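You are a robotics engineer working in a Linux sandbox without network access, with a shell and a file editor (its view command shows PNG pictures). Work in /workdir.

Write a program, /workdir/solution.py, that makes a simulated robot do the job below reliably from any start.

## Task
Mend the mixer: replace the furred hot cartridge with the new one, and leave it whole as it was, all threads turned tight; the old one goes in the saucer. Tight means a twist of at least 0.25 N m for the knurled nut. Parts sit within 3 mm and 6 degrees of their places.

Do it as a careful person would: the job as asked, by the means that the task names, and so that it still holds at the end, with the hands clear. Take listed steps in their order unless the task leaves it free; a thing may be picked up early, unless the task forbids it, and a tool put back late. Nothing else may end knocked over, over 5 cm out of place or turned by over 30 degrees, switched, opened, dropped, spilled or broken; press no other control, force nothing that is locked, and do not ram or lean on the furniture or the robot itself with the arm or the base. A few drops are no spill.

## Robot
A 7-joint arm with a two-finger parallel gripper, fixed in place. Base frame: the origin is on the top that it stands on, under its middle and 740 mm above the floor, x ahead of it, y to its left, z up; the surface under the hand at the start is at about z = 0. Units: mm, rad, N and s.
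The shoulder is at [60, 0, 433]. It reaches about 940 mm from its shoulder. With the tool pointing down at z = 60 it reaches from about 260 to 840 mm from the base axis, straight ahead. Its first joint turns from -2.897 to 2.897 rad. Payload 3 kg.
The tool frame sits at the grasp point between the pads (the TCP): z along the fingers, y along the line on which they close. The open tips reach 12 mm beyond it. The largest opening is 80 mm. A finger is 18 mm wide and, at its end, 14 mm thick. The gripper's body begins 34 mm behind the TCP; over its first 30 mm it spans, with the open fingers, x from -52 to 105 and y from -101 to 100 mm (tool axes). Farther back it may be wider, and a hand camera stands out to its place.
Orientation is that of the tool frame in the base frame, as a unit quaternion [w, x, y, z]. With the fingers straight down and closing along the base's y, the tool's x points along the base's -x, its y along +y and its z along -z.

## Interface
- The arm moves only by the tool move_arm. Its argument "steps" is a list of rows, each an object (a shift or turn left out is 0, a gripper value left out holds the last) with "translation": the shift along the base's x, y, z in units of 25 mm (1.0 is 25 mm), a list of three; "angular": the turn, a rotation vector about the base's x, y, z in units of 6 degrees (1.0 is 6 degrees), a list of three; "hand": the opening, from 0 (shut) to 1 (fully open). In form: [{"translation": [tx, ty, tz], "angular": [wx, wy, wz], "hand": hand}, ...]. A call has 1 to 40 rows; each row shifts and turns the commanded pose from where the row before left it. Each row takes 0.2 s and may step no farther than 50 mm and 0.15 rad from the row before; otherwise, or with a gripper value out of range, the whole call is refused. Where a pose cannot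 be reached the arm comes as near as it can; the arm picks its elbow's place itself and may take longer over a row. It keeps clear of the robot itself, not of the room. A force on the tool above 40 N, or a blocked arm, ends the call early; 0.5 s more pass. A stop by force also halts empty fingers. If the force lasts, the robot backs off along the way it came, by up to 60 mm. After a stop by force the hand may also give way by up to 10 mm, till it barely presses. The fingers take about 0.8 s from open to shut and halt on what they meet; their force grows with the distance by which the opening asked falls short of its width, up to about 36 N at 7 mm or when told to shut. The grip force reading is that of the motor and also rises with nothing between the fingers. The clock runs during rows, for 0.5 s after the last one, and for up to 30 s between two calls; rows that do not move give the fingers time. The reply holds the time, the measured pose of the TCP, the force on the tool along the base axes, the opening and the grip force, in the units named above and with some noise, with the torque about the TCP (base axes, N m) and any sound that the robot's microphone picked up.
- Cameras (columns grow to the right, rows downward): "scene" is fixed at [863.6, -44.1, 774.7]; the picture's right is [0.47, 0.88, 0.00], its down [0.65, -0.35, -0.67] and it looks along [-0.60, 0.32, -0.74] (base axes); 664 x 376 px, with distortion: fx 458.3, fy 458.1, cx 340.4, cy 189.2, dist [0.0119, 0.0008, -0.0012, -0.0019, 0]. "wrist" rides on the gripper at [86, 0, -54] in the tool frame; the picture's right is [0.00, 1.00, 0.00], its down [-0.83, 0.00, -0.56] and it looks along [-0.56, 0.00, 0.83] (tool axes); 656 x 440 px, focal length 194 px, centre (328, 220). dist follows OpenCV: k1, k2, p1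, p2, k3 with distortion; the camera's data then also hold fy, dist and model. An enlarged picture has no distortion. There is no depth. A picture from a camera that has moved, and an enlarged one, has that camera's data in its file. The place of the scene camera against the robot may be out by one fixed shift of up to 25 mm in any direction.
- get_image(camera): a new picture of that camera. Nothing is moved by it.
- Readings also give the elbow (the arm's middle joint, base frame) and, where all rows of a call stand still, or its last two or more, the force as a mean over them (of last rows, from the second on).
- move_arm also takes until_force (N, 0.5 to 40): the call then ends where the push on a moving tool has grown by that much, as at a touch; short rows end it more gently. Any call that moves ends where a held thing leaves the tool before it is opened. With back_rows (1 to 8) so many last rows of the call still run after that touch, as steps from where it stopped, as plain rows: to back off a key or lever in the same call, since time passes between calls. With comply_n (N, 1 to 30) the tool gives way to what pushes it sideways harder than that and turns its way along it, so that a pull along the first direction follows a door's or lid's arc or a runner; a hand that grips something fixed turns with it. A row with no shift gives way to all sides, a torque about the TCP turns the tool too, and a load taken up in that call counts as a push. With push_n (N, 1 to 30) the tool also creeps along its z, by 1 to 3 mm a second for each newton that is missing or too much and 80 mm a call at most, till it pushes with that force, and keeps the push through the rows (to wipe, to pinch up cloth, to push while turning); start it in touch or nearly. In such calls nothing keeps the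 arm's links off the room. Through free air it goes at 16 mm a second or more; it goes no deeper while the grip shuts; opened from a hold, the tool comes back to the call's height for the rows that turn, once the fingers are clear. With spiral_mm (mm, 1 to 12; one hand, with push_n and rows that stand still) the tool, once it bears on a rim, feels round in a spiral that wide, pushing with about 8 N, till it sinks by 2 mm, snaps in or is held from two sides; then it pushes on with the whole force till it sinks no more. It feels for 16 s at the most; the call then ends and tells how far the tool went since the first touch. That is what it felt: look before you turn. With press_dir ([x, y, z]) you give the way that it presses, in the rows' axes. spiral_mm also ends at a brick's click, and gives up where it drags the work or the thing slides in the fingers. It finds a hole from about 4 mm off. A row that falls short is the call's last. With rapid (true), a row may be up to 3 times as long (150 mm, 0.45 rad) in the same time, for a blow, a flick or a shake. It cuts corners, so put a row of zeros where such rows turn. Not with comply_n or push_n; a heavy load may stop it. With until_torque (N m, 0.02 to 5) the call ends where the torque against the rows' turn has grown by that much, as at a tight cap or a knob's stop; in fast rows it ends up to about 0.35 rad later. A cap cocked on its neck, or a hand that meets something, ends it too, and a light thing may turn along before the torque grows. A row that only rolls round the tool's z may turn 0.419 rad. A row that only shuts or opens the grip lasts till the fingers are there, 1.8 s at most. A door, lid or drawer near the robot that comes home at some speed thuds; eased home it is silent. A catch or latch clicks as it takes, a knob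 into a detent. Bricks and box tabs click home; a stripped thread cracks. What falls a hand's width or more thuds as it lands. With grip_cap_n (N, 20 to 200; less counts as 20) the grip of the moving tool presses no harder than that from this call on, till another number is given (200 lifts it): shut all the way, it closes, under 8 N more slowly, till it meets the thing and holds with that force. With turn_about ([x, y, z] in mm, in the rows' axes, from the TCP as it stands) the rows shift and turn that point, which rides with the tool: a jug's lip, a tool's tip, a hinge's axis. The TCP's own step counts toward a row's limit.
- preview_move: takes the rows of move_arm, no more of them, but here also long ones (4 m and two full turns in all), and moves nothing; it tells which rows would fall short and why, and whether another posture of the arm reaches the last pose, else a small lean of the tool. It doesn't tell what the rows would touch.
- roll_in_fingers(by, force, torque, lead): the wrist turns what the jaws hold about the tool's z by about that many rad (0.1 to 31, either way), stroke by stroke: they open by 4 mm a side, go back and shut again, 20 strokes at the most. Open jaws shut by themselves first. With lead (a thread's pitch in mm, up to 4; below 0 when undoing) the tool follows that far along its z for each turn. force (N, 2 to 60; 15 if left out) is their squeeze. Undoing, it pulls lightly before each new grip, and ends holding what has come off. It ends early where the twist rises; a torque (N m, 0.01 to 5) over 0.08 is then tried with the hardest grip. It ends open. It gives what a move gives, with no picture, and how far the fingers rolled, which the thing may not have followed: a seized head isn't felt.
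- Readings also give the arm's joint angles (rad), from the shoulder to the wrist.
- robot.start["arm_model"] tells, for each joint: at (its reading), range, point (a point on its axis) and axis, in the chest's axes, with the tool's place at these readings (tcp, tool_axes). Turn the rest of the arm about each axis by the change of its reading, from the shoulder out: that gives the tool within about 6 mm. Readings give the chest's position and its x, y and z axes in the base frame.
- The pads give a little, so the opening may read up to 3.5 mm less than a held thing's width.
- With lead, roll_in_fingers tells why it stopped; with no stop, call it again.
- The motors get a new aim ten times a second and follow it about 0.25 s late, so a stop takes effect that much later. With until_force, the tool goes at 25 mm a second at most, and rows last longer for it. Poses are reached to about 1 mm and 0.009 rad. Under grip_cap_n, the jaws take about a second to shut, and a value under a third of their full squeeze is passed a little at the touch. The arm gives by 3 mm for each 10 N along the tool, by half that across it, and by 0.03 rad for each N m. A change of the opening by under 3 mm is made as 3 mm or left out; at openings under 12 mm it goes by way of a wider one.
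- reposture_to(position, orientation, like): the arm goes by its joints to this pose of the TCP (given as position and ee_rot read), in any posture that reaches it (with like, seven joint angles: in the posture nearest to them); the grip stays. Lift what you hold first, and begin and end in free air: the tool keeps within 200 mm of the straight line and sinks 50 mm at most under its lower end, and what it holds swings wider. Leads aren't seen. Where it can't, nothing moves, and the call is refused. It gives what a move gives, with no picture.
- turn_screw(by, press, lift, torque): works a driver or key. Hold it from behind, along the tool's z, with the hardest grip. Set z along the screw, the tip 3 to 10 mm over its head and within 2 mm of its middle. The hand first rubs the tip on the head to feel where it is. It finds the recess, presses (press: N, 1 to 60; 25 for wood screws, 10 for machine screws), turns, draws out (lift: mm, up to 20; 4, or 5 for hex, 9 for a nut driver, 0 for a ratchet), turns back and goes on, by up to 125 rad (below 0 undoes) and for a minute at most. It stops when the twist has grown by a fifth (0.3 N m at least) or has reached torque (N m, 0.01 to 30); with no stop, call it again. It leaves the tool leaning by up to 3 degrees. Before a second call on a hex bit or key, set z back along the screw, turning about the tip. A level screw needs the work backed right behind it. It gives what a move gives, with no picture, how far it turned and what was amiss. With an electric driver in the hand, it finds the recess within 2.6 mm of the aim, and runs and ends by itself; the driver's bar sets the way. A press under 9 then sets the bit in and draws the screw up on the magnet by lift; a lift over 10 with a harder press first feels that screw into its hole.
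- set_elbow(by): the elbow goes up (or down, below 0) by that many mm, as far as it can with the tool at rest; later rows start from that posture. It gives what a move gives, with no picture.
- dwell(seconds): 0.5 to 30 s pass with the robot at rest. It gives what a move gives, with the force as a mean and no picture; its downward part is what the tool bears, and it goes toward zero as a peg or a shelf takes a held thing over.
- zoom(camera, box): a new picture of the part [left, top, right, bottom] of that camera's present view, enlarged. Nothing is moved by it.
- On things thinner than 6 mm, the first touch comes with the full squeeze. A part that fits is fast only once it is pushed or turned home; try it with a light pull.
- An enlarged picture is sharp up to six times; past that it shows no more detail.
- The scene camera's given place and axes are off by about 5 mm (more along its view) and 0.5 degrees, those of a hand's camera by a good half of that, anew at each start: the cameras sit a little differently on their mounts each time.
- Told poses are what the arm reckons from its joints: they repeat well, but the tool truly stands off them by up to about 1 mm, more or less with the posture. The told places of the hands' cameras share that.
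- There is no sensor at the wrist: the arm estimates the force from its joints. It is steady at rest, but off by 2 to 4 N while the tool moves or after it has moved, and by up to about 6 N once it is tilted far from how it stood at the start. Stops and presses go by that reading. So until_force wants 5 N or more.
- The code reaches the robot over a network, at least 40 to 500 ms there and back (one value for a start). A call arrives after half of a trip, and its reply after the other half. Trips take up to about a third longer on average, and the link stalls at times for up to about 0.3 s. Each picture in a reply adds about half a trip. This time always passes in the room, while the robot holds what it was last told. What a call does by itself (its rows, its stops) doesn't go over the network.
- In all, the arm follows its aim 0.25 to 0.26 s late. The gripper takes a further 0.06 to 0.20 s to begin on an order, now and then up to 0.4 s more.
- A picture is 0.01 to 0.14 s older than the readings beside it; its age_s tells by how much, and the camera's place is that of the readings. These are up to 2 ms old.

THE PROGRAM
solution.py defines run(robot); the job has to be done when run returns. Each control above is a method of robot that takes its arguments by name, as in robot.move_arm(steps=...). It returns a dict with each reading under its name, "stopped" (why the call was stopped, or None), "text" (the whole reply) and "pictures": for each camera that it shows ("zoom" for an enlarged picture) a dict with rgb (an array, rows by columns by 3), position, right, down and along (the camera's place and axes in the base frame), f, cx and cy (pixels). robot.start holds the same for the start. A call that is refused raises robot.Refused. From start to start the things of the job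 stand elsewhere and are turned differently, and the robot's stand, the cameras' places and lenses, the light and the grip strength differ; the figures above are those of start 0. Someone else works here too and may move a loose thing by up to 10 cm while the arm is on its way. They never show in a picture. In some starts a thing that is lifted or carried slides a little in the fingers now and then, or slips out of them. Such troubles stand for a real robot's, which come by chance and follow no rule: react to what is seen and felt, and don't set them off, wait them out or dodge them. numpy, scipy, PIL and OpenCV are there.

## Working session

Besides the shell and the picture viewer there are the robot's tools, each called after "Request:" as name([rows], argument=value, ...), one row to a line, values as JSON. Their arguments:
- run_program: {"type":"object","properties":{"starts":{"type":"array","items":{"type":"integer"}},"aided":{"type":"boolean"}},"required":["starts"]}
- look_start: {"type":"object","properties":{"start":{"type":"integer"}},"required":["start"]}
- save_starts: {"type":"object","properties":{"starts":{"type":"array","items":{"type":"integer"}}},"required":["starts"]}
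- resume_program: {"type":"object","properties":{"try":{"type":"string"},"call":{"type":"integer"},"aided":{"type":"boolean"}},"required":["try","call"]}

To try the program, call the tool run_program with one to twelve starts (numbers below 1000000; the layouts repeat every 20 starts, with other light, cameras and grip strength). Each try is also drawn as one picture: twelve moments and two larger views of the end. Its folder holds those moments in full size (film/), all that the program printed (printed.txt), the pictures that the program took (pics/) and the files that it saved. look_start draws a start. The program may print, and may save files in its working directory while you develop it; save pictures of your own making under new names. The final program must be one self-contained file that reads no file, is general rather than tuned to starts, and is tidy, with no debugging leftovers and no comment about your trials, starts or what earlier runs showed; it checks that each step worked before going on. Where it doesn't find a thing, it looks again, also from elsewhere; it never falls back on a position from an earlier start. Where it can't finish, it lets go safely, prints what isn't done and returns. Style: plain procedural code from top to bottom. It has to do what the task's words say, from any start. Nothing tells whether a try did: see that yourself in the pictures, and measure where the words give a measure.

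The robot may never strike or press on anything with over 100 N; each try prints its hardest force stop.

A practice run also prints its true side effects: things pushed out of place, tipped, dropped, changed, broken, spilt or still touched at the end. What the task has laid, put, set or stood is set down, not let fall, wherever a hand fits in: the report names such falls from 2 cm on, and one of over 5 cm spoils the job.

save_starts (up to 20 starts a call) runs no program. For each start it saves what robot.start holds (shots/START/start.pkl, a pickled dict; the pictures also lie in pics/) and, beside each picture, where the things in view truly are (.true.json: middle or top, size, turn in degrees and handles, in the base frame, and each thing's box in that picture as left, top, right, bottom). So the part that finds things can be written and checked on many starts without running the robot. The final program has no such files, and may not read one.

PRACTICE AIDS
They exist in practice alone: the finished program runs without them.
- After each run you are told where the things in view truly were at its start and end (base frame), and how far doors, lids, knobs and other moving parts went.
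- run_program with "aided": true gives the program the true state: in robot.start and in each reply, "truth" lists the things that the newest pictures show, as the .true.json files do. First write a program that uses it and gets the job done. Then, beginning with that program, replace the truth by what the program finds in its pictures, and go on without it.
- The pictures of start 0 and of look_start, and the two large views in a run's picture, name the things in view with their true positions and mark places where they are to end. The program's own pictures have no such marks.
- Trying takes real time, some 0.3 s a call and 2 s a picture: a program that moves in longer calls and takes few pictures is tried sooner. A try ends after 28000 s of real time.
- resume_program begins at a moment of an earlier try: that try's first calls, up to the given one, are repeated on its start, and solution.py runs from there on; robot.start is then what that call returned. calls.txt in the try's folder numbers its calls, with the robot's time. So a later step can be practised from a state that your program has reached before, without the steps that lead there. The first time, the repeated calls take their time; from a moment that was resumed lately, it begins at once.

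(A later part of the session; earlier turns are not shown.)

```bash
cd /workdir && cat src/c_vision.py src/d_survey.py
```

```text
# ---------------------------------------------------------------- pictures

def prepared(picture, mount):
    """A wrist picture with its colour masks, and with the camera where it truly sits."""
    tones = np.log(cv2.GaussianBlur(picture["rgb"].astype(np.float32), (0, 0), 0.8) + 10)
    warm, yellow = tones[..., 0] - tones[..., 1], tones[..., 1] - tones[..., 2]
    colours = {"red": (warm > 0.3) & (warm - yellow > 0.3),
               "blue": warm + yellow < -0.35,
               "brass": (yellow > 0.56) & (warm > 0) & (warm < 0.6),
               "green": (warm < -0.03) & (yellow > 0.1),
               "pale": (np.abs(warm) < 0.15) & (np.abs(yellow + 0.04) < 0.17) & (tones[..., 1] > 4),
               "wood": (warm > 0.04) & (warm < 0.33) & (yellow > 0.16) & (yellow < 0.5)}
    view = SimpleNamespace(told=picture, tones=tones, colours={name: mask.astype(np.float32) for name, mask in colours.items()})
    return mounted(view, mount)


def mounted(view, mount):
    told = np.array([view.told["right"], view.told["down"], view.told["along"]]).T
    view.eye = view.told["position"] + told @ mount[:3]
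    view.axes = told @ Rotation.from_rotvec(mount[3:], degrees=True).as_matrix()
    return view


def project(view, points):
    local = (points - view.eye) @ view.axes
    return view.told["f"] * local[..., :2] / np.maximum(local[..., 2:], 1e-3) + [view.told["cx"], view.told["cy"]]


def unproject(view, pixel, height):
    ray = view.axes @ [pixel[0] - view.told["cx"], pixel[1] - view.told["cy"], view.told["f"]]
    return view.eye + ray * (height - view.eye[2]) / min(ray[2], -1e-3)


def sample(view, layer, points):
    """A layer of the picture at a two-dimensional array of points."""
    return cv2.remap(layer, (project(view, points) - 0.5).astype(np.float32), None, cv2.INTER_LINEAR,
                     borderMode=cv2.BORDER_REPLICATE if layer.ndim == 3 else cv2.BORDER_CONSTANT)


def look(job):
    return prepared(job.robot.get_image(camera="wrist")["pictures"]["wrist"], job.mount)


def look_at(job, point, half):
    """An enlarged picture of what lies within half of the point."""
    lens = job.lens
    local = (job.axes.T @ (point - job.tcp) - lens.eye) @ lens.axes
    size = np.array(lens.told["rgb"].shape[1::-1])
    middle = np.clip(project(lens, job.axes.T @ (point - job.tcp)), 0, size)
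    span = np.minimum(half * lens.told["f"] / max(local[2], 20) * size / size[1], size / 2)
    middle = np.clip(middle, span, size - span)
    box = [float(edge) for edge in (*(middle - span), *(middle + span))]
    return prepared(job.robot.zoom(camera="wrist", box=box)["pictures"]["zoom"], job.mount)


def blobs(view, colour, height):
    """The middle and the area of each patch of a colour, taken to lie at this height."""
    count, _, stats, middles = cv2.connectedComponentsWithStats(view.colours[colour].astype(np.uint8))
    found = []
    for pixels, middle in zip(stats[1:count, cv2.CC_STAT_AREA], middles[1:] + 0.5):
        here, right, below = (unproject(view, middle + step, height) for step in ((0, 0), (1, 0), (0, 1)))
        if pixels >= 4 and reach(here) < 1100:
            found.append((here, pixels * np.linalg.norm(np.cross(right - here, below - here))))
    return found


# ---------------------------------------------------------------- matching outlines

def outline(part, axes, toward):
    """Points on the edges that a part shows from a direction, each with the way across and along its edge."""
    side = unit(np.cross(toward, [0.001, 0.002, 1]))
    plane = np.array([side, np.cross(toward, side)]).T
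    bodies = [piece @ axes.T for piece in part.pieces]
    hulls = [body[cv2.convexHull((body @ plane).astype(np.float32), returnPoints=False)[:, 0]] for body in bodies]
    rims = [ring(radius, height, 36) @ axes.T for radius, height, facing in part.rims if facing * axes[:, 2] @ toward > 0.2]
    edges = []
    for index, loop in enumerate(hulls + rims):
        closed = np.vstack([loop, loop[0]])
        lengths = np.r_[0, np.cumsum(np.linalg.norm(np.diff(closed @ plane, axis=0), axis=1))]
        marks = np.arange(0, lengths[-1], max(1.2, part.radius / 12))
        points, ahead = (np.array([np.interp(marks + step, lengths, values) for values in closed.T]).T for step in (0, 0.1))
        along = unit((ahead - points) @ plane @ plane.T)
        shown = np.ones(len(points), bool)
        for other in hulls if index < len(hulls) else []:
            if other is not loop:
                inward = unit(np.cross(toward, np.roll(other, -1, axis=0) - other))
                shown &= (points @ inward.T - np.sum(other * inward, axis=1)).min(axis=1) < -0.5
        edges.append(np.array([points, np.cross(along, toward), along])[:, shown])
    return np.concatenate(edges, axis=1)


def edge_scores(view, edges, places, width):
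    """How clearly the edges show, from 0 to 1, with their origin at each of the places."""
    points, across, along = edges
    points = places[:, None] + points

    def contrast(way):
        return np.linalg.norm(sample(view, view.tones, points + width * way) - sample(view, view.tones, points - width * way), axis=-1)
    strength = np.maximum(contrast(across) - contrast(along), 0)
    return np.mean(strength / (strength + 0.15), axis=1)


def best_place(view, edges, start, half, finest=0.15):
    """The place on the level of start, within half of it, at which the edges show best, and how well."""
    step = half / 8
    while True:
        places = start + square(half, step)
        scores = edge_scores(view, edges, places, max(0.8 * step, 1.5 * np.linalg.norm(start - view.eye) / view.told["f"]))
        start = places[np.argmax(scores)]
        if step <= finest:
            return start, scores.max()
        half, step = 1.5 * step, step * 0.375


def match(view, part, foot, axes, half):
    """The foot of a part near the given one, the clearness of its edges and the share of its colour."""
    middle = foot + axes[:, 2] * part.height / 2
    foot, score = best_place(view, outline(part, axes, unit(view.eye - middle)), foot, half)
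    return foot, score, sample(view, view.colours[part.colour], foot + part.face[None] @ axes.T).mean()


def label_edges(yaw, scale):
    size, edges = scale * np.array(LABEL_SIZE), []
    for long, short in ((0, 1), (1, 0)):
        along, across = np.eye(3)[long], np.eye(3)[short]
        edges += [(share * size[long] * along + sign * size[short] / 2 * across, sign * across, along)
                  for share in np.linspace(-0.45, 0.45, 16) for sign in (-1, 1)]
    return (np.array(edges) @ spin(yaw).T).transpose(1, 0, 2)


def match_label(view, middle, yaw, half):
    """The HOT label near the given middle and turn: these, the clearness of its edges, and its distance as told by its size."""
    shape = np.array([yaw, 1.0])
    for step in ((3, 0), (0, 0.02), (1, 0), (0, 0.007), (0.3, 0), (0, 0.002)):
        fits = [(*best_place(view, label_edges(*other), middle, half), other) for other in shape + np.outer(range(-2, 3), step)]
        middle, score, shape = max(fits, key=lambda fit: fit[1])
        half = 1.5
    return SimpleNamespace(middle=middle, yaw=shape[0], score=score, distance=np.linalg.norm(middle - view.eye) / shape[1])


def best_match(view, part, feet, attitudes, half):
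    """The clearest of the given guesses as a place, or None where the part does not show."""
    fits = [(*match(view, part, foot, axes, half), axes) for foot, axes in zip(feet, attitudes)]
    foot, score, share, axes = max(fits, key=lambda fit: fit[1] + 0.4 * fit[2])
    return placed(part, foot, axes) if score > 0.33 and share > 0.45 else None


def pose_scores(views, part, axes, middles, step):
    """How well a part that is turned so shows in all the views, with its middle at each of the places."""
    feet = middles - axes[:, 2] * part.height / 2
    inside = np.vstack([0.6 * piece[::10] + 0.4 * piece.mean(axis=0) for piece in part.pieces])
    scores = 0
    for view in views:
        sight = view.eye - middles.mean(axis=0)
        scores += edge_scores(view, outline(part, axes, unit(sight)), feet, max(0.8 * step, 1.5 * np.linalg.norm(sight) / view.told["f"]))
        scores += 0.3 * np.minimum(sample(view, view.colours[part.colour], feet[:, None] + inside @ axes.T).mean(axis=1), 0.6)
    return scores / len(views)


def refined(views, part, axes, middle):
    """Shift and turn a part, by ever smaller steps, till it fits the views best: its score and its place."""
    shifts = np.vstack([square(1, 1) + rise * UP for rise in (-1, 0, 1)])
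    turns = np.vstack([np.zeros(3), np.eye(3)[:2 + (part is HEAD)], -np.eye(3)[:2 + (part is HEAD)]])
    for step in (1.5, 1.5, 1.5, 1, 1, 1, 0.6, 0.6, 0.6, 0.3, 0.3):
        attitudes = axes @ Rotation.from_rotvec(3 * step * turns, degrees=True).as_matrix()
        scores = np.array([pose_scores(views, part, attitude, middle + step * shifts, step) for attitude in attitudes])
        turn, shift = np.unravel_index(np.argmax(scores), scores.shape)
        axes, middle = attitudes[turn], middle + step * shifts[shift]
    return scores.max(), placed(part, middle - axes[:, 2] * part.height / 2, axes)


def rough_poses(views, part, guesses):
    """The best score, axes and middle for each guess: a part's axes and the places that its middle may have."""
    fits = []
    for axes, middles in guesses:
        scores = pose_scores(views, part, axes, middles, 2)
        fits.append((scores.max(), axes, middles[np.argmax(scores)]))
    return fits


def best_pose(views, part, guesses):
    """The place of a part, refined from the best few guesses that differ."""
    leaders = []
    for _, axes, middle in sorted(rough_poses(views, part, guesses), key=lambda fit: -fit[0]):
        if len(leaders) < 5 and all(axes[:, 2] @ other[:, 2] < 0.9 for other, _ in leaders):
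            leaders.append((axes, middle))
    return max((refined(views, part, axes, middle) for axes, middle in leaders), key=lambda fit: fit[0])[1]


# ---------------------------------------------------------------- finding things

def overview(job, facing, part=None):
    """A picture of the bench from high up, without the hand."""
    facing = np.clip(facing, -100, 95)
    travel(job, [*polar(370, facing), 480], facing, None if part else 80, part)
    view = look(job)
    for mask in view.colours.values():
        mask[272:] = 0
    return view


def spot_mixer(view):
    """The hot valve's place and the mixer's turn by its red and blue marks, or None."""
    yaws = np.arange(-180, 180, 2)
    turns = np.array([spin(yaw) for yaw in yaws])
    best = (2.1, None)
    for _, anchor in MARKS[2:]:
        for place in [place for place, area in blobs(view, "blue", anchor[2]) if area < 2500]:
            origins = place - turns @ anchor
            scores = sum(sign * sample(view, view.colours[colour], origins[:, None] + (mark + ring(radius, 0, 8)) @ turns.transpose(0, 2, 1)).mean(axis=1)
                         for colour, mark in MARKS for sign, radius in ((1, 5), (-1, 32)))
            if scores.max() > best[0]:
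                best = (scores.max(), (origins[np.argmax(scores), :2], yaws[np.argmax(scores)]))
    return best[1]


def track_mixer(job, half=6):
    """Bring the mixer's place up to date by its HOT label; False if that is not where it was."""
    middle = on_mixer(job, job.label)
    view = look_at(job, middle, 35 + half)
    label = match_label(view, middle, job.mixer_yaw, half)
    if label.score < 0.45 or sample(view, view.colours["red"], label.middle + ring(7.5, 0)[None]).mean() < 0.3:
        return False
    job.mixer_yaw, job.hot = label.yaw, (label.middle - spin(label.yaw) @ job.label)[:2]
    return True


def find_mixer(job, first, part=None):
    for turn in (0, 35, -35, 70, -70, -110):
        found = spot_mixer(overview(job, first + turn, part))
        if found:
            job.hot, job.mixer_yaw = found[0], azimuth(found[0]) + wrap(found[1] - azimuth(found[0]))
            travel(job, [*job.hot, 380], np.clip(job.mixer_yaw, azimuth(job.hot) - 108, azimuth(job.hot) + 108), part=part)
            if track_mixer(job, 16):
                return
    raise Trouble("the mixer is not to be seen")


def map_bench(job, views):
    """Three maps: how far each place is from the end of bare wood, from the tray's rim and from tall things."""
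    ticks = np.arange(-MAP_HALF, MAP_HALF + 1, MAP_CELL, dtype=float)
    grid = np.dstack([*np.meshgrid(ticks, ticks), np.zeros((len(ticks), len(ticks)))])

    def seen(layer):
        return np.any([sample(view, layer(view), grid) > 0.5 for view in views], axis=0)

    def bright(view):
        return view.colours["pale"] * (view.tones[..., 1] > np.median(view.tones[..., 1][view.colours["wood"] > 0]))

    def distances(free):
        return MAP_CELL * cv2.distanceTransform(free.astype(np.uint8), cv2.DIST_L2, 5)
    wood = cv2.morphologyEx(seen(lambda view: view.colours["wood"]).astype(np.uint8), cv2.MORPH_CLOSE, np.ones((3, 3)))
    low = seen(lambda view: view.colours["wood"] + view.colours["blue"] + view.colours["red"])
    tall = seen(bright) & ~low & (box_distance(from_mixer(job, grid), *BOARD) > 40) & (box_distance(grid[..., :2], *STAND) > 40)
    tall = cv2.morphologyEx(tall.astype(np.uint8), cv2.MORPH_OPEN, np.ones((6, 6)))
    tray = cv2.morphologyEx(seen(lambda view: view.colours["blue"]).astype(np.uint8), cv2.MORPH_CLOSE, np.ones((11, 11)))
    tray = cv2.morphologyEx(tray, cv2.MORPH_OPEN, np.ones((15, 15)))
    job.bench, job.tray, job.room = distances(wood), distances(tray), distances(tall == 0) - 10


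def spot_saucer(view):
    patches = [(area, place) for place, area in blobs(view, "red", 12) if 4000 < area < 25000]
    if not patches:
        return None
    foot = max(patches, key=lambda found: found[0])[1] * [1, 1, 0]
    return best_match(view, SAUCER, [foot], [np.eye(3)], 40)


def spot_cartridge(view):
    """The new cartridge: a small patch of brass with the tray or bare wood all round it."""
    best = (0.6, None)
    for place, area in blobs(view, "brass", 30):
        around = place * [1, 1, 0] + ring(50, TRAY_FLOOR)[None]
        score = sample(view, view.colours["blue"] + 0.7 * view.colours["wood"], around).mean()
        if 120 < area < 2000 and reach(place) < 750 and score > best[0]:
            best = (score, placed(NEW, [*place[:2], TRAY_FLOOR], spin(azimuth(place))))
    return best[1]


def survey(job):
    """Find the mixer, the saucer and the new cartridge, and map the bench."""
    move(job, [*job.aim[:2], max(job.aim[2], 400)])
    if azimuth(job.tcp) > 90:
        unwind(job)
    find_mixer(job, azimuth(job.tcp))
    views = []
    for turn in (-40, 0, 40, 80, -80):
        if len(views) < 3 or len(job.places) < 2:
            views.append(overview(job, azimuth(job.hot) + turn))
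            for place in (spot_saucer(views[-1]), spot_cartridge(views[-1])):
                if place:
                    job.places.setdefault(place.part.name, place)
    for part in (SAUCER, NEW):
        if part.name not in job.places:
            raise Trouble(f"the {part.name} is not to be seen")
    map_bench(job, views)


def roll_range(job):
    """How far the hand can turn either way over the hot valve, short of the spout and of its last joint's end."""
    return max(-35, azimuth(job.hot) - 112 - job.mixer_yaw), 42


def calibrate(job):
    """Find how the camera truly sits, from the red button and the HOT label seen at several turns and heights."""
    for _ in range(3):
        shots = []
        for height, rolls in ((245, (130, 85, 40, 0)), (165, (42, max(-15, roll_range(job)[0]), 10))):
            go_over_valve(job, height)
            for roll in rolls:
                move(job, job.aim, min(job.mixer_yaw + roll, azimuth(job.hot) + 190))
                shots.append((look_at(job, np.array([*job.hot, 130]), 24), look_at(job, on_mixer(job, job.label), 42)))
            agreed = [fit_mount(job, shots, half) for half in (12, 6)]
        if agreed[-1]:
            return
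    raise Trouble("the hot valve is not to be seen clearly")


def fit_mount(job, shots, half):
    """Shift and turn the camera so that each mark is seen at one place in all the pictures; False if they disagree."""
    buttons = [(view, best_match(mounted(view, job.mount), BUTTON, [np.array([*job.hot, BUTTON.seat])], [np.eye(3)], half)) for view, _ in shots]
    labels = [(view, match_label(mounted(view, job.mount), on_mixer(job, job.label), job.mixer_yaw, half)) for _, view in shots]
    labels = [(view, label) for view, label in labels if label.score > 0.55]
    marks = ([(view, project(view, button.foot + 10 * UP), BUTTON.seat + 10) for view, button in buttons if button],
             [(view, project(view, label.middle), BOARD_TOP) for view, label in labels])
    if min(len(sights) for sights in marks) < 0.7 * len(shots):
        return False

    def spots(mount):
        return [np.array([unproject(mounted(view, mount), pixel, height) for view, pixel, height in sights]) for sights in marks]

    def scatter(mount):
        return np.vstack([found - found.mean(axis=0) for found in spots(mount)])[:, :2]

    def misfit(mount):
        ranges = [np.linalg.norm(spot - view.eye) - label.distance for spot, (view, label) in zip(spots(mount)[1], labels)]
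        return np.r_[scatter(mount).ravel() / 0.2, np.array(ranges) / 1.5, mount / (3, 3, 5, 0.3, 0.3, 0.3)]
    job.mount = least_squares(misfit, job.mount, loss="soft_l1").x
    button, label = (np.median(found[-3:], axis=0) for found in spots(job.mount))
    job.hot, job.mixer_yaw = button[:2], np.median([label.yaw for _, label in labels])
    job.label = np.array([*from_mixer(job, label), BOARD_TOP])
    return np.percentile(np.linalg.norm(scatter(job.mount), axis=1), 80) < 0.7


def floor_at(job, point):
    """The height of what a loose part would rest on here."""
    if box_distance(from_mixer(job, point), *BOARD) < 0:
        return BOARD_TOP
    if np.linalg.norm(point[:2] - job.places[SAUCER.name].foot[:2]) < 60:
        return SAUCER_FLOOR
    return TRAY_FLOOR if map_value(job.tray, point[:2]) > 0 else 0


def turned_match(view, part, foot, half):
    """An upright part near this foot; the cross head with its turn."""
    if part is not HEAD:
        return best_match(view, part, [foot], [spin(azimuth(foot))], half)
    yaws = azimuth(foot) + np.arange(-45, 45, 10)
    place = best_match(view, part, [foot] * len(yaws), [spin(yaw) for yaw in yaws], half)
    if place:
        yaws = yaw_of(place.axes) + np.arange(-8, 9, 2)
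        place = best_match(view, part, [place.foot] * len(yaws), [spin(yaw) for yaw in yaws], 2)
    return place


def attitudes(part, tilts):
    """A part's axes at these tilts, leaning every way; the cross head with its arms as they can lie."""
    found = []
    for tilt in tilts:
        if tilt % 180 == 0:
            found += [spin(yaw) @ tilted((tilt, 0)) for yaw in range(0, 90, 10 if part is HEAD else 90)]
        else:
            twists = (0,) if part is not HEAD or tilt == 90 else (45,) if tilt > 45 else (0, 30, 60)
            found += [spin(way) @ tilted((tilt, 0)) @ spin(twist) for way in range(0, 360, 15 if tilt > 45 else 30) for twist in twists]
    return found


def resting_guesses(job, part, near):
    tilts = (0, 50, 90, 180) if part is HEAD else (0, 90) if part in (OLD, NEW) else (0, 90, 180)
    return [(axes, middle_of(resting(part, near, axes, floor_at(job, near))) + square(20, 2)) for axes in attitudes(part, tilts)]


def valve_guesses(job, part):
    feet = np.vstack([np.array([*job.hot, height]) + square(10, 2) for height in np.arange(part.seat, job.stack_top + 6, 3)])
    return [(axes, feet + axes[:, 2] * part.height / 2) for axes in attitudes(part, (0, 12, 24, 36, 90, 180) if part is BUTTON else (0, 12, 24, 36))]


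def stands(job, place):
    return place.axes[2, 2] > 0.985 and abs(place.foot[2] - floor_at(job, place.foot)) < 6


def hang_over(job, point, height):
    """A position for the open hand, as near over the point as the arm gets and high enough to turn all round."""
    position = np.array([*polar(np.clip(reach(point), 320, 740), np.clip(azimuth(point), -100, 98)), 0.0])
    bodies = np.array([arm_points(position, yaw, (0, 0), 80) for yaw in range(0, 360, 20)])
    return position + max(height, lift_needed(job, bodies, None).max()) * UP


def settled(job, place):
    """The place as it must be if the part rests on a floor, upright, on its side or upside down."""
    middle, axis = middle_of(place), place.axes[:, 2]
    floor = floor_at(job, middle)
    for rest in (UP, -UP, unit(axis * [1, 1, 0])):
        if axis @ rest > 0.985 and abs(place.foot[2] - overhang(place.part, place.axes) - floor) < 5:
            return resting(place.part, middle, Rotation.from_rotvec(np.cross(axis, rest)).as_matrix() @ place.axes, floor)
    return place


def inspect(job, part, point, guesses):
    """Look at a point from four sides: how clearly the part shows there in three of the views, and how it lies."""
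    over = hang_over(job, point, point[2] + 90)
    aside = 0.65 * (over[2] - point[2]) - 50
    views = []
    for yaw in azimuth(over) + np.array([175, 85, -5, -95]):
        travel(job, hang_over(job, point - aside * spin(yaw)[:, 0], over[2]), yaw, 80)
        views.append(look_at(job, point, 30 + max(part.radius, part.height / 2)))
    place = best_pose(views, part, guesses)
    scores = sorted(pose_scores([view], part, place.axes, middle_of(place)[None], 0)[0] for view in views)
    return np.mean(scores[1:]), settled(job, place)


def suspects(job, view, part):
    """The places in a picture at which the part may lie, the likeliest first."""
    found = []
    for high, area in sorted(blobs(view, part.colour, BOARD_TOP + 12), key=lambda blob: -blob[1]):
        point = high if floor_at(job, high) == BOARD_TOP else unproject(view, project(view, high), 12)
        on_bench = sample(view, view.colours["wood"] + view.colours["blue"] + view.colours["red"], point + ring(part.radius + 15, 0)[None]).mean() > 0.3
        taken = [other for _, other in found] + [middle_of(place) for place in job.places.values() if place.part is not SAUCER]
        if 15 < area < 5000 and on_bench and all(np.linalg.norm(point[:2] - other[:2]) > 22 for other in taken):
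            score, _, middle = max(rough_poses([view], part, resting_guesses(job, part, point)), key=lambda fit: fit[0])
            found.append((score, middle))
    return [middle for score, middle in sorted(found, key=lambda fit: -fit[0]) if score > 0.35 and box_distance(from_mixer(job, middle), *DECK) > 5]


def sightings(job, part, near):
    """Inspect one likely place after the other, ever farther from this one."""
    if np.linalg.norm(near[:2] - job.hot) < 60:
        yield inspect(job, part, np.array([*job.hot, job.stack_top]), valve_guesses(job, part))
    tried = []
    for shift in ((0, 0), (-40, 130), (-40, -130), (150, 0), (-150, 0), (0, 330), (0, -330), (330, 150), (330, -150)):
        target = np.array([*near[:2], 0.0]) + spin(azimuth(near)) @ [*shift, 0]
        position = hang_over(job, target, 300)
        travel(job, position, azimuth(position), 80)
        for point in suspects(job, look_at(job, target, 170), part)[:2]:
            if all(np.linalg.norm(point - other) > 12 for other in tried):
                tried.append(point)
                yield inspect(job, part, point, resting_guesses(job, part, point))


def search(job, part, near):
    """Find a part that has been moved or has fallen, and note how it lies."""
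    job.places.pop(part.name, None)
    best = (0.5, None)
    for sighting in sightings(job, part, near):
        best = max(best, sighting, key=lambda seen: seen[0])
        if best[0] > 0.62:
            break
    if best[1] is None:
        raise Trouble(f"the {part.name} is lost")
    job.places[part.name] = best[1]
```

```bash
cd /workdir && cat src/dev.py; cat tmp/t7.py; cat tmp/mkexp.sh; cat tmp/exp5.py; cat build.sh; ls runs | tail -15
```

```text
# ======== dev only
import pickle, sys
_T = {"index button": "hot index button", "cross head": "cross head", "shroud": "chrome shroud", "knurled nut": "knurled nut",
      "old cartridge": "furred hot cartridge", "new cartridge": "new cartridge", "saucer": "saucer"}
_S = SimpleNamespace(n=0, truth=None, job=None, log=open("log.txt", "w"))
np.set_printoptions(suppress=True, linewidth=200)
def _log(*a):
    j = _S.job
    print(f"{j.reply['time_s']:.0f}" if j else "", *a, file=_S.log, flush=True)
def _true(part):
    f = [t for t in _S.truth or [] if t["name"] == _T[part.name]]
    j = _S.job
    if j.hot is not None:
        f = [t for t in f if np.linalg.norm(np.subtract(t["centre"][:2], on_mixer(j, [150, 0, 0])[:2])) > 20 or t["centre"][2] < 60]
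    return f[0] if f else None
class _Rec:
    def __init__(s, r): s.r, s.start, s.Refused = r, r.start, r.Refused
    def __getattr__(s, name):
        def call(**k):
            r = getattr(s.r, name)(**k); _S.n += 1
            _S.truth = r.get("truth", _S.truth)
            import traceback; who = [f.f_code.co_name for f, _ in traceback.walk_stack(sys._getframe())]
            who = [w for w in who if w not in ("look", "look_at", "follow", "move", "wrapped", "call", "travel", "set_opening", "in_reach", "<genexpr>", "<listcomp>")][0]
            j = _S.job
            if r.get("pictures"):
                pic = dict(list(r["pictures"].values())[0]); pic["rgb"] = cv2.imencode(".jpg", pic["rgb"], [1, 97, cv2.IMWRITE_JPEG_SAMPLING_FACTOR, cv2.IMWRITE_JPEG_SAMPLING_FACTOR_444])[1]
                pickle.dump(dict(tag=who, pic=pic, tcp=j.tcp, axes=j.axes, mount=j.mount, truth=r.get("truth"), hot=j.hot, yaw=getattr(j, "mixer_yaw", None), label=j.label), open(f"d{_S.n:03d}_{who}.pkl", "wb"))
            elif name == "preview_move":
                if "would fall short" in r: print(f"    #{_S.n} preview {str(r['would fall short'])[:150]}", file=_S.log, flush=True)
            else:
                ex = [l[:70] for l in r["text"].split("\n") if l.startswith(("heard", "stopped", "fingers rolled")) or "out of reach" in l]
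                print(f"    #{_S.n} {r['time_s']:.0f} {who} {name[:4]} p{r['position']} o{r['opening']} F{r['wrist_force']} Tz{r['ft_torque'][2]} q{np.round(r['joint angles'], 1).tolist()} {ex or ''}", file=_S.log, flush=True)
            return r
        return call
def _wrap(name, after):
    f = globals()[name]
    def wrapped(*a, **k):
        if a and hasattr(a[0], "robot"): _S.job = a[0]
        r = f(*a, **k); after(r, *a, **k); return r
    globals()[name] = wrapped
def _mix(job):
    m = [t for t in _S.truth or [] if t["name"] == "spare mixer tap"]
    if not m: return f"hot {np.round(job.hot, 1)} yaw {job.mixer_yaw:.1f}"
    c = [t["centre"][:2] for t in _S.truth if "centre" in t and np.linalg.norm(job.hot - t["centre"][:2]) < 8 and t["centre"][2] < 100]
    return f"hot err {np.round(job.hot - (np.mean(c, 0) if c else m[0]['centre'][:2] + spin(m[0]['yaw'])[:2, :2] @ [-75, -23.7]), 1)} yaw {job.mixer_yaw:.1f}/{m[0]['yaw']}"
def _pl(part, p):
    t = _true(part)
    return f"{part.name} " + (f"{np.round(p.foot, 1)} yaw {yaw_of(p.axes):.0f} up {p.axes[2, 2]:.1f}" if p else "None") + (f" true {t['centre']} yaw {t['yaw']} tilt {t['tilt']}" if t else "")
def _depth(r, job, part):
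    t = _true(part)
    _log("depth", part.name, r - part.grip, f"true {np.round(job.axes.T @ (np.array(t['centre']) - job.tcp) - [0, 0, part.grip - part.height / 2], 1)} tilt {t['tilt']}" if t else "")
_last = {}
_wrap("note_reply", lambda r, *a: None)
_wrap("match", lambda r, v, part, *a: _last.setdefault("m", []).append((round(float(r[1]), 2), round(float(r[2]), 2))))
_wrap("match_label", lambda r, *a: _last.update(l=round(float(r.score), 2)))
def _bm(r, v, part, *a):
    m = _last.pop("m"); _log("  match", _pl(part, r), max(m, key=lambda x: x[0] + .4 * x[1]))
_wrap("best_match", _bm)
_wrap("track_mixer", lambda r, job, *a: _log("track", r, _last["l"], _mix(job)))
_wrap("fit_mount", lambda r, job, *a: _log("mount", r, np.round(job.mount, 2), "label", np.round(job.label, 1), _mix(job)))
_wrap("held_depth", _depth)
def _sv(r, job):
    _log("survey", [_pl(p.part, p) for p in job.places.values()]); np.savez_compressed("maps.npz", bench=job.bench.astype(np.int16), room=job.room.astype(np.int16), tray=job.tray.astype(np.int16))
_wrap("survey", _sv)
_wrap("free_spot", lambda r, job, part, *a: _log("spot", part.name, np.round(r[0]), round(r[1] - azimuth(r[0]))))
_wrap("search", lambda r, job, part, *a: (_log("SEARCH", _pl(part, job.places[part.name])), print("SEARCH", _pl(part, job.places[part.name]))))
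_wrap("unwind", lambda r, job: _log("UNWIND"))
_wrap("unscrew", lambda r, job: _log("undone", job.undone))
_wrap("askew_grips", lambda r, job, place, *a: _log("grips", _pl(place.part, place), len(r), [(round(w.yaw), np.round(w.lean).tolist(), np.round(w.entry).tolist(), np.round(w.release).tolist()) for w in r[:3]]))
_wrap("set_right", lambda r, job, place: (_log("RIGHTED", place.part.name, np.round(r)), print("RIGHTED", place.part.name)))
_wrap("inspect", lambda r, job, part, *a: _log(f"pose {r[0]:.2f} mid {np.round(middle_of(r[1]), 1)} axis {np.round(r[1].axes[:, 2], 2)}", _pl(part, r[1])))
_wrap("suspects", lambda r, job, view, part: _log("suspects", part.name, np.round(r).tolist()))
_wrap("is_in_saucer", lambda r, job: _log("insaucer", r))
_ff = find_fallen
def find_fallen(job, part):
    _log("SLIP", part.name, np.round(job.tcp)); print("SLIP", part.name, np.round(job.tcp), "call", _S.n)
    return _ff(job, part)
_print, _run = print, run
def print(*a, **k):
    if a and a[0] == "Done:":
        _log(*a, _S.n); pickle.dump({k: v for k, v in vars(_S.job).items() if k != "robot"}, open(f"job{_S.n:03d}.pkl", "wb"))
    else: _print(*a, **k)
def run(robot):
    _run(_Rec(robot))
exec(open('/workdir/tmp/v.py').read())
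z=np.load('/workdir/runs/028_start32/maps.npz')
job=SimpleNamespace(hot=np.array([100,487.]),mixer_yaw=81,room=z['room']*0+500,bench=z['bench'],tray=z['tray'],places={'saucer':placed(SAUCER,[700,300,0],np.eye(3))},stack_top=80)
t=time.time()
p=placed(NEW,[-85,336,4],spin(113))
print(clearance(job,wrist_points(p.foot+56*UP)).min())
for w in askew_grips(job,p,46)[:5]:print(round(w.yaw),w.lean.round(),w.grip.round(),w.entry.round(),np.round(w.release))
print(time.time()-t)
for part in (BUTTON,HEAD,SHROUD,NUT,NEW):
  for name,ax in (('down',tilted((180,0))),('lie+',tilted((90,0))),('lie-',tilted((-90,0))),('lie y',tilted((0,-90)))):
    p=resting(part,np.array([500,0,0.]),ax,0);w=askew_grips(job,p,min(2*part.radius+22,80))
    w=w[0];tool=tool_axes(w.yaw,w.lean);t2=tool_axes(w.yaw,pitched(w.yaw,w.release[0]))
    print(part.name,name,round(w.yaw),w.lean.round(),w.grip.round(),np.round(w.release),'tilt',np.degrees(np.arccos((t2@tool.T@ax)[2,2])).round(),'touch',round(overhang(part,t2@tool.T@ax)-(t2@tool.T@(p.foot-w.grip))[2]))
#!/bin/sh
# mkexp.sh checkpoint.pkl body.py : dev solution that resumes from a checkpoint
cd /workdir; ./build.sh >/dev/null
python - "$1" >> solution.py <<'P'
import sys,base64,zlib,pickle
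j=pickle.load(open(sys.argv[1],'rb'))
j['lens'].tones=None;j['lens'].colours=None;j['lens'].told={k:(v*0 if k=='rgb' else v) for k,v in j['lens'].told.items()}
j['reply']=None
print("_CK=",repr(base64.b64encode(zlib.compress(pickle.dumps(j),9)).decode()))
print('''
def _resume(robot):
    import base64, zlib
    job = SimpleNamespace(**pickle.loads(zlib.decompress(base64.b64decode(_CK))))
    job.robot = _Rec(robot); _S.job = None
    parts = {p.name: p for p in (BUTTON, HEAD, SHROUD, NUT, OLD, NEW, SAUCER)}
    for p in job.places.values(): p.part = parts[p.part.name]
    note_reply(job, robot.start); aim_here(job); _S.truth = robot.start.get("truth")
    return job
''')
P
cat "$2" >> solution.py; python -m py_compile solution.py; wc -c solution.py
def run(robot):
    job = _resume(robot)
    job.stack_top = STEM_TOP
    h = NUT.seat + NUT.grip
    def nut(tag):
        look(job); m = [t for t in _S.truth if t["name"] == "spare mixer tap"]
        print(tag, "nut", _true(NUT)["yaw"], "mixer", m[0]["yaw"], m[0]["centre"], job.sounds[-1:])
    job.hot = job.tcp[:2]
    nut("start")
    for tq in (0.38, 0.45, 0.52, 0.6, 0.7, 0.85):
        regrip_nut(job, h, 42)
        o = job.reply["opening"]
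        r = note_reply(job, job.robot.roll_in_fingers(by=0.9, force=40, torque=tq, lead=NUT_PITCH)); aim_here(job)
        nut(f"{tq} o{o} " + " ".join(l[:60] for l in r["text"].split("\n") if l.startswith(("stopped", "fingers r", "heard"))))
    regrip_nut(job, h, -30)
    for i in range(4):
        s = move(job, job.aim, job.yaw + 15, rest=2); nut(f"undo {job.reply['ft_torque'][2]}")
#!/bin/sh
cd /workdir; cat src/a_head.py src/b_motion.py src/c_vision.py src/d_survey.py src/e_steps.py > final.py
if [ "$1" = final ]; then cp final.py solution.py; else cat final.py src/dev.py > solution.py; fi
python -m py_compile solution.py && wc -l final.py
038_start228
039_start228
040_start228
041_start240
041_start241
041_start242
041_start243
041_start244
041_start245
041_start246
041_start247
041_start248
041_start249
041_start250
041_start251
```

```bash
cd /workdir && cat tmp/v.py; cat tmp/lg.sh; grep -n "" runs/041_start242/log.txt | sed -n '/Done: unscrew/,$p' | cut -c1-220; ls runs/041_start242 | tail -30
```

```text
import sys,glob,pickle,time
sys.path.insert(0,'/workdir/tmp');from dump import load
exec(open('/workdir/final.py').read())
np.set_printoptions(suppress=True,linewidth=170)
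def draw(view,pts,name,col=(0,255,0),im=None):
    im=view.told['rgb'][...,::-1].copy() if im is None else im
    for u in project(view,pts):cv2.circle(im,tuple(((u-.5)*16).astype(int)),20,col,-1,cv2.LINE_AA,4)
    cv2.imwrite(f'/workdir/tmp/d/{name}.png',im);return im
def tr(d,n):return [t for t in d['truth'] if t['name']==n]
def mixer(d):
    m=tr(d,'spare mixer tap')[0];return SimpleNamespace(mixer_yaw=m['yaw'],hot=np.array(m['centre'][:2])+spin(m['yaw'])[:2,:2]@[-75,-23.7])
#!/bin/sh
# lg.sh run : compact log
grep -v "^    #" /workdir/runs/$1/log.txt | grep -v "match index.*123\. \]" | sed -E 's/ +/ /g; s/\. / /g; s/index |cross |knurled | cartridge//g' | cut -c1-${2:-130}
171:322 Done: unscrew the knurled nut 163
172:    #165 329 go_over_valve move p[430.1, 212.2, 151.6] o29.3 F[1.1, -2.5, -0.4] Tz-0.02 q[0.1, 0.3, 0.4, 2.6, -0.4, 0.3, 1.3] 
173:329 track True 0.75 hot err [0.2 0.7] yaw -28.9/-29.0
174:    #167 331 go_over_valve move p[429.8, 211.9, 152.4] o29.3 F[0.3, -2.2, -1.3] Tz-0.04 q[0.1, 0.3, 0.4, 2.6, -0.4, 0.3, 1.3] 
175:    #168 333 take_off move p[429.6, 212.5, 116.1] o29.3 F[-1.4, -0.4, -0.1] Tz0.17 q[0.2, 0.4, 0.2, 2.6, -0.5, 0.2, 1.4] 
176:    #169 334 take_off move p[429.5, 212.4, 116.3] o8.4 F[-1.5, -0.5, 0.2] Tz0.16 q[0.2, 0.4, 0.2, 2.6, -0.5, 0.2, 1.4] 
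177:    #170 336 take_off move p[429.7, 212.4, 121.7] o8.4 F[-0.6, -0.6, -3.4] Tz0.04 q[0.2, 0.4, 0.3, 2.6, -0.5, 0.2, 1.4] 
178:    #171 337 take_off move p[429.4, 212.8, 149.8] o8.4 F[0.4, -2.8, -3.0] Tz-0.08 q[0.1, 0.3, 0.4, 2.6, -0.4, 0.3, 1.3] 
179:    #173 340 lay_in_saucer move p[439.6, 215.7, 222.6] o0.0 F[-0.8, -2.9, -2.5] Tz-0.09 q[-0.1, 0.1, 0.6, 2.6, -0.1, 0.4, 1.1] ['heard: thud', 'stopped in row 4: the held thing left the tool; the commanded pose is ']
180:340 SLIP old cartridge [440. 216. 223.]
181:    #174 342 find_fallen dwel p[439.6, 215.8, 222.5] o0.0 F[-0.6, -2.8, -2.1] Tz-0.09 q[-0.1, 0.1, 0.6, 2.6, -0.1, 0.4, 1.1] 
182:    #176 344 go_over_valve move p[430.5, 212.6, 169.8] o80.2 F[-1.5, -0.7, 0.6] Tz-0.07 q[0.0, 0.3, 0.4, 2.6, -0.4, 0.3, 1.3] 
183:344 track True 0.75 hot err [ 0.3 -0.1] yaw -28.6/-29.0
184:    #178 346 go_over_valve move p[430.4, 212.2, 170.0] o80.2 F[-1.3, -0.7, 0.6] Tz-0.06 q[0.0, 0.3, 0.4, 2.6, -0.4, 0.3, 1.3] 
185:346   match old cartridge None true [389.0, 139.0, 12.0] yaw -148.0 tilt 90 (0.39, 0.0)
186:    #181 356 inspect move p[500.5, 244.5, 275.6] o80.2 F[-0.1, -3.7, 0.4] Tz-0.04 q[-0.2, 0.1, 0.7, 2.4, -0.2, 0.7, -3.0] 
187:    #184 361 inspect move p[462.4, 142.3, 275.8] o80.2 F[-1.1, 0.6, -1.4] Tz0.0 q[-0.2, -0.1, 0.6, 2.6, 0.1, 0.6, -1.7] 
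188:    #187 366 inspect move p[360.1, 180.0, 275.8] o80.2 F[1.8, -2.0, -1.4] Tz-0.01 q[-0.2, -0.4, 0.9, 2.8, 0.5, 0.7, -0.3] 
189:    #190 371 inspect move p[397.9, 282.9, 275.8] o80.2 F[-0.9, -2.1, 0.4] Tz-0.07 q[-0.7, -0.4, 1.5, 2.6, 0.7, 0.7, 1.4] 
190:371 pose 0.41 mid [432.1 206.5  85. ] axis [ 0.18 -0.53  0.83] old cartridge [426.8 222.4  60. ] yaw 116 up 0.8 true [389.0, 139.0, 12.0] yaw -148.0 tilt 90
191:    #193 397 sightings move p[439.6, 215.9, 300.1] o80.2 F[-1.1, -0.8, -2.0] Tz0.04 q[-0.5, -0.2, 1.1, 2.6, 0.3, 0.7, -0.2] 
192:397 suspects old cartridge [[390.0, 140.0, 12.0]]
193:    #196 405 inspect move p[476.9, 168.8, 277.0] o80.2 F[0.4, -0.1, -1.4] Tz-0.11 q[-0.4, -0.0, 0.8, 2.6, 0.0, 0.6, -3.1] 
194:    #199 411 inspect move p[417.6, 53.2, 229.7] o80.2 F[-0.1, -0.1, 0.6] Tz-0.09 q[-0.6, -0.2, 0.8, 2.8, 0.3, 0.4, -1.9] 
195:    #202 416 inspect move p[350.9, 133.7, 230.0] o80.2 F[0.2, -1.1, -2.0] Tz0.01 q[-0.5, -0.5, 1.2, 2.9, 0.9, 0.6, -0.5] 
196:    #205 420 inspect move p[361.0, 227.7, 229.9] o80.2 F[-0.2, -2.1, -0.7] Tz-0.01 q[-0.7, -0.7, 1.6, 2.7, 1.1, 0.8, 1.1] 
197:420 pose 0.64 mid [389.7 139.1  12. ] axis [-0.53  0.85 -0.  ] old cartridge [405.7 113.7  12. ] yaw -58 up -0.0 true [389.0, 139.0, 12.0] yaw -148.0 tilt 90
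198:420 SEARCH old cartridge [405.7 113.7  12. ] yaw -58 up -0.0 true [389.0, 139.0, 12.0] yaw -148.0 tilt 90
199:    #208 433 sightings move p[389.5, 139.4, 300.2] o80.2 F[0.2, -2.5, -2.7] Tz0.03 q[-0.5, -0.6, 1.0, 2.8, 0.7, 0.8, -0.5] 
200:433 suspects old cartridge [[391.0, 138.0, 12.0]]
201:    #211 441 inspect move p[478.2, 166.2, 275.6] o80.2 F[-1.0, -0.7, -1.2] Tz-0.08 q[-0.4, -0.0, 0.7, 2.6, 0.0, 0.6, -3.1] 
202:    #214 446 inspect move p[418.8, 51.3, 229.8] o80.2 F[-0.3, 0.1, -1.5] Tz-0.13 q[-0.6, -0.2, 0.8, 2.8, 0.3, 0.4, -1.9] 
203:    #217 451 inspect move p[351.4, 131.9, 230.3] o80.2 F[0.2, -1.7, -0.2] Tz-0.02 q[-0.5, -0.4, 1.2, 2.9, 0.8, 0.6, -0.5] 
204:    #220 456 inspect move p[363.7, 225.3, 229.7] o80.2 F[0.5, -2.0, -0.2] Tz-0.13 q[-0.7, -0.7, 1.6, 2.7, 1.1, 0.8, 1.1] 
205:456 pose 0.63 mid [389.5 139.2  12. ] axis [-0.54  0.84 -0.  ] old cartridge [405.8 114.1  12. ] yaw -57 up -0.0 true [389.0, 139.0, 12.0] yaw -148.0 tilt 90
206:456 SEARCH old cartridge [405.8 114.1  12. ] yaw -57 up -0.0 true [389.0, 139.0, 12.0] yaw -148.0 tilt 90
207:456 grips old cartridge [405.8 114.1  12. ] yaw -57 up -0.0 true [389.0, 139.0, 12.0] yaw -148.0 tilt 90 0 []
208:    #222 472 leave move p[362.5, 225.6, 300.4] o80.2 F[0.7, -0.9, -4.4] Tz-0.02 q[-0.4, -0.6, 1.1, 2.7, 0.7, 0.9, 1.4] 
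d166_track_mixer.pkl
d177_track_mixer.pkl
d179_is_on_valve.pkl
d182_inspect.pkl
d185_inspect.pkl
d188_inspect.pkl
d191_inspect.pkl
d194_sightings.pkl
d197_inspect.pkl
d200_inspect.pkl
d203_inspect.pkl
d206_inspect.pkl
d209_sightings.pkl
d212_inspect.pkl
d215_inspect.pkl
d218_inspect.pkl
d221_inspect.pkl
film
film.png
job016.pkl
job045.pkl
job059.pkl
job073.pkl
job087.pkl
job163.pkl
log.txt
maps.npz
pics
printed.txt
solution.py
```

View /workdir/runs/041_start242/film.png

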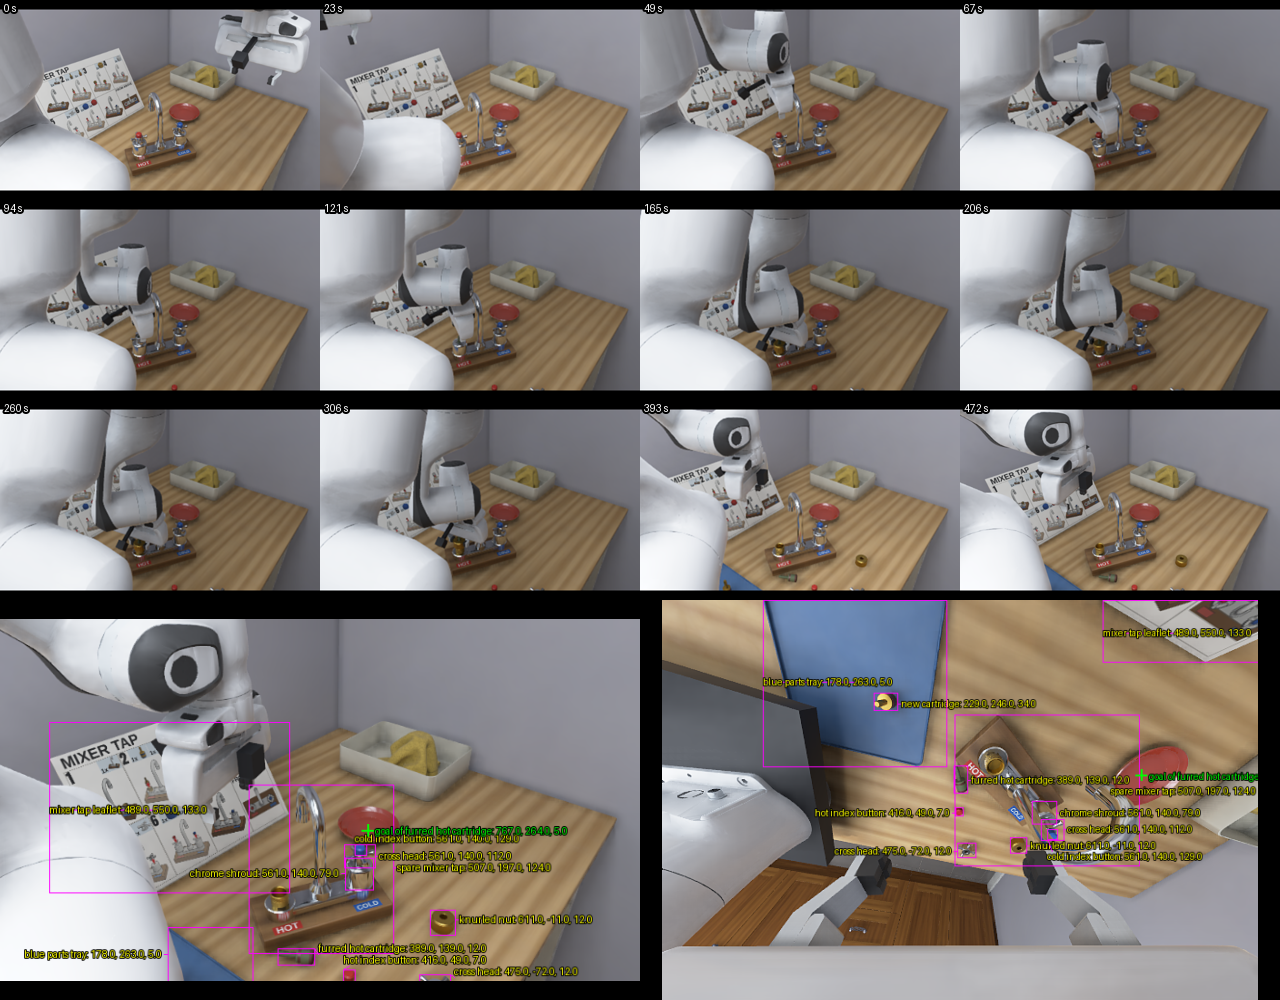

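```bash
cd /workdir && sed -n '/Done: fit the shroud/,/Done: fit the cross/p' runs/041_start243/log.txt | grep -v "inspect\|sightings" | sed -E 's/ q\[[^]]*\]//' | cut -c1-200
```

```text
603 Done: fit the shroud 331
    #333 609 pick move p[534.1, 45.4, 51.3] o79.8 F[-1.5, -1.1, -1.0] Tz-0.03 
609   match cross head [533.6  45.7   0. ] yaw 1 up 1.0 true [533.0, 46.0, 12.0] yaw 5.0 tilt 0 (0.51, 0.93)
609   match cross head [533.5  45.4   0. ] yaw 9 up 1.0 true [533.0, 46.0, 12.0] yaw 5.0 tilt 0 (0.53, 0.96)
    #336 611 pick move p[533.2, 45.6, 51.5] o79.8 F[-0.8, -0.3, -0.9] Tz-0.13 
    #337 614 pick move p[533.1, 44.9, 13.1] o79.8 F[-1.7, -1.2, 0.0] Tz-0.11 
    #338 616 pick move p[533.1, 44.9, 13.4] o57.2 F[-1.8, -1.2, 0.2] Tz-0.07 
    #340 618 go_over_valve move p[448.2, 118.0, 48.7] o47.3 F[-0.6, -1.9, -0.4] Tz-0.12 ['stopped in row 9: the held thing left the tool; the commanded pose is ']
618 SLIP cross head [448. 118.  49.]
    #341 621 find_fallen dwel p[448.2, 117.8, 48.6] o0.0 F[-0.7, -2.4, -0.8] Tz-0.11 
625 suspects cross head [[474.0, 128.0, 12.0], [588.0, 245.0, 64.0], [593.0, 247.0, 64.0], [559.0, 250.0, 64.0], [554.0, 460.0, 18.0], [431.0, 253.0, 53.0], [321.0, 278.0, 28.0], [320.0, 256.0, 28.0]]
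666 pose 0.75 mid [473.  126.5  12. ] axis [-0. -0.  1.] cross head [473.  126.5   0. ] yaw 4 up 1.0 true [473.0, 128.0, 12.0] yaw 3.0 tilt 0
666 SEARCH cross head [473.  126.5   0. ] yaw 4 up 1.0 true [473.0, 128.0, 12.0] yaw 3.0 tilt 0
    #358 696 pick move p[473.3, 127.0, 52.0] o79.6 F[-1.2, -1.0, -1.1] Tz-0.13 
696   match cross head [472.9 126.2   0. ] yaw 2 up 1.0 true [473.0, 128.0, 12.0] yaw 3.0 tilt 0 (0.51, 0.94)
696   match cross head [472.7 126.1   0. ] yaw 6 up 1.0 true [473.0, 128.0, 12.0] yaw 3.0 tilt 0 (0.51, 0.94)
    #361 699 pick move p[472.8, 126.1, 51.9] o79.6 F[0.1, -0.7, -1.8] Tz-0.21 
    #362 701 pick move p[472.3, 126.4, 13.8] o79.6 F[-1.3, -0.9, -0.1] Tz-0.15 
    #363 703 pick move p[472.3, 126.2, 13.2] o57.2 F[-1.5, -1.2, 0.2] Tz-0.2 
    #365 705 go_over_valve move p[447.9, 143.2, 48.6] o0.0 F[0.6, -1.5, -0.7] Tz-0.19 ['stopped in row 4: the held thing left the tool; the commanded pose is ']
705 SLIP cross head [448. 143.  49.]
    #366 708 find_fallen dwel p[448.1, 143.1, 48.6] o0.0 F[0.3, -1.5, -0.8] Tz-0.17 
714 suspects cross head [[461.0, 125.0, 12.0], [561.0, 254.0, 64.0], [519.0, 453.0, 18.0], [431.0, 254.0, 53.0], [295.0, 143.0, 28.0], [322.0, 283.0, 28.0], [313.0, 209.0, 28.0]]
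751 pose 0.77 mid [459. 125.  12.] axis [0. 0. 1.] cross head [459. 125.   0.] yaw 7 up 1.0 true [459.0, 126.0, 12.0] yaw 8.0 tilt 0
751 SEARCH cross head [459. 125.   0.] yaw 7 up 1.0 true [459.0, 126.0, 12.0] yaw 8.0 tilt 0
    #383 776 pick move p[459.1, 125.3, 51.2] o79.8 F[-1.5, -1.0, -0.9] Tz-0.07 
776   match cross head [459.1 124.3   0. ] yaw 12 up 1.0 true [459.0, 126.0, 12.0] yaw 8.0 tilt 0 (0.48, 0.96)
776   match cross head [459.  124.5   0. ] yaw 6 up 1.0 true [459.0, 126.0, 12.0] yaw 8.0 tilt 0 (0.48, 0.96)
    #386 778 pick move p[458.7, 124.4, 51.4] o79.8 F[-0.4, -0.9, -0.1] Tz-0.05 
    #387 780 pick move p[459.1, 124.8, 13.6] o79.8 F[-1.8, -0.6, -1.5] Tz-0.09 
    #388 782 pick move p[459.0, 124.8, 13.7] o57.2 F[-1.6, -0.6, -1.5] Tz-0.08 
    #390 784 go_over_valve move p[439.9, 138.7, 49.2] o13.0 F[-1.7, -1.3, -1.0] Tz-0.07 ['stopped in row 4: the held thing left the tool; the commanded pose is ']
784 SLIP cross head [440. 139.  49.]
    #391 786 find_fallen dwel p[439.8, 138.7, 49.1] o0.0 F[-1.9, -1.8, -1.3] Tz-0.12 
792 suspects cross head [[455.0, 124.0, 12.0], [587.0, 248.0, 64.0], [579.0, 248.0, 64.0], [516.0, 454.0, 18.0], [431.0, 255.0, 53.0]]
830 pose 0.75 mid [454.9 123.4  12. ] axis [ 0. -0.  1.] cross head [454.9 123.4   0. ] yaw 7 up 1.0 true [455.0, 124.0, 12.0] yaw 7.0 tilt 0
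830 SEARCH cross head [454.9 123.4   0. ] yaw 7 up 1.0 true [455.0, 124.0, 12.0] yaw 7.0 tilt 0
    #408 854 pick move p[454.6, 123.0, 51.8] o79.8 F[-1.4, -1.6, -1.5] Tz-0.16 
854   match cross head [454.9 122.9   0. ] yaw 12 up 1.0 true [455.0, 124.0, 12.0] yaw 7.0 tilt 0 (0.49, 0.94)
854   match cross head [454.9 122.9   0. ] yaw 10 up 1.0 true [455.0, 124.0, 12.0] yaw 7.0 tilt 0 (0.5, 0.96)
    #411 856 pick move p[454.6, 123.1, 51.9] o79.8 F[-1.2, -1.2, -0.2] Tz-0.2 
    #412 858 pick move p[454.8, 123.3, 13.4] o79.8 F[-1.2, -1.4, -0.1] Tz-0.24 
    #413 860 pick move p[454.7, 123.3, 13.4] o57.2 F[-1.2, -1.4, -0.1] Tz-0.24 
    #415 865 go_over_valve move p[442.3, 313.8, 151.5] o57.2 F[0.2, -1.2, -2.5] Tz-0.13 
865 track True 0.72 hot err [ 0.7 -0.7] yaw -7.1/-7.0
    #417 866 go_over_valve move p[442.3, 313.6, 151.5] o57.2 F[0.3, -1.2, -2.5] Tz-0.13 
866 depth cross head -0.5 true [1.3 0.2 0. ] tilt 0
    #419 868 put_on move p[442.6, 313.1, 139.3] o57.2 F[0.0, -1.8, -1.3] Tz-0.1 
    #420 871 put_on move p[443.1, 313.0, 115.8] o57.2 F[-0.2, -1.0, -0.4] Tz-0.13 
    #421 873 put_on move p[443.3, 313.3, 113.3] o57.2 F[-0.7, -1.1, -1.3] Tz-0.04 ['stopped in row 7: the force on the tool changed by as much as was aske']
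    #422 874 refit move p[443.4, 313.3, 113.3] o76.2 F[-0.6, -1.2, -0.9] Tz-0.03 
    #423 875 refit move p[441.7, 312.9, 169.6] o76.2 F[-0.9, -1.3, -2.9] Tz-0.15 
    #425 877 go_over_valve move p[442.0, 313.1, 169.6] o80.1 F[-1.1, -1.7, -2.7] Tz-0.13 
877 track True 0.73 hot err [ 0.8 -0.8] yaw -7.1/-7.0
    #427 878 go_over_valve move p[442.0, 313.1, 169.6] o80.1 F[-1.2, -1.6, -2.7] Tz-0.13 
878   match cross head [443.6 312.7 100. ] yaw -7 up 1.0 true [443.0, 314.0, 112.0] yaw 80.0 tilt 0 (0.53, 1.0)
878 Done: fit the cross head 428
```

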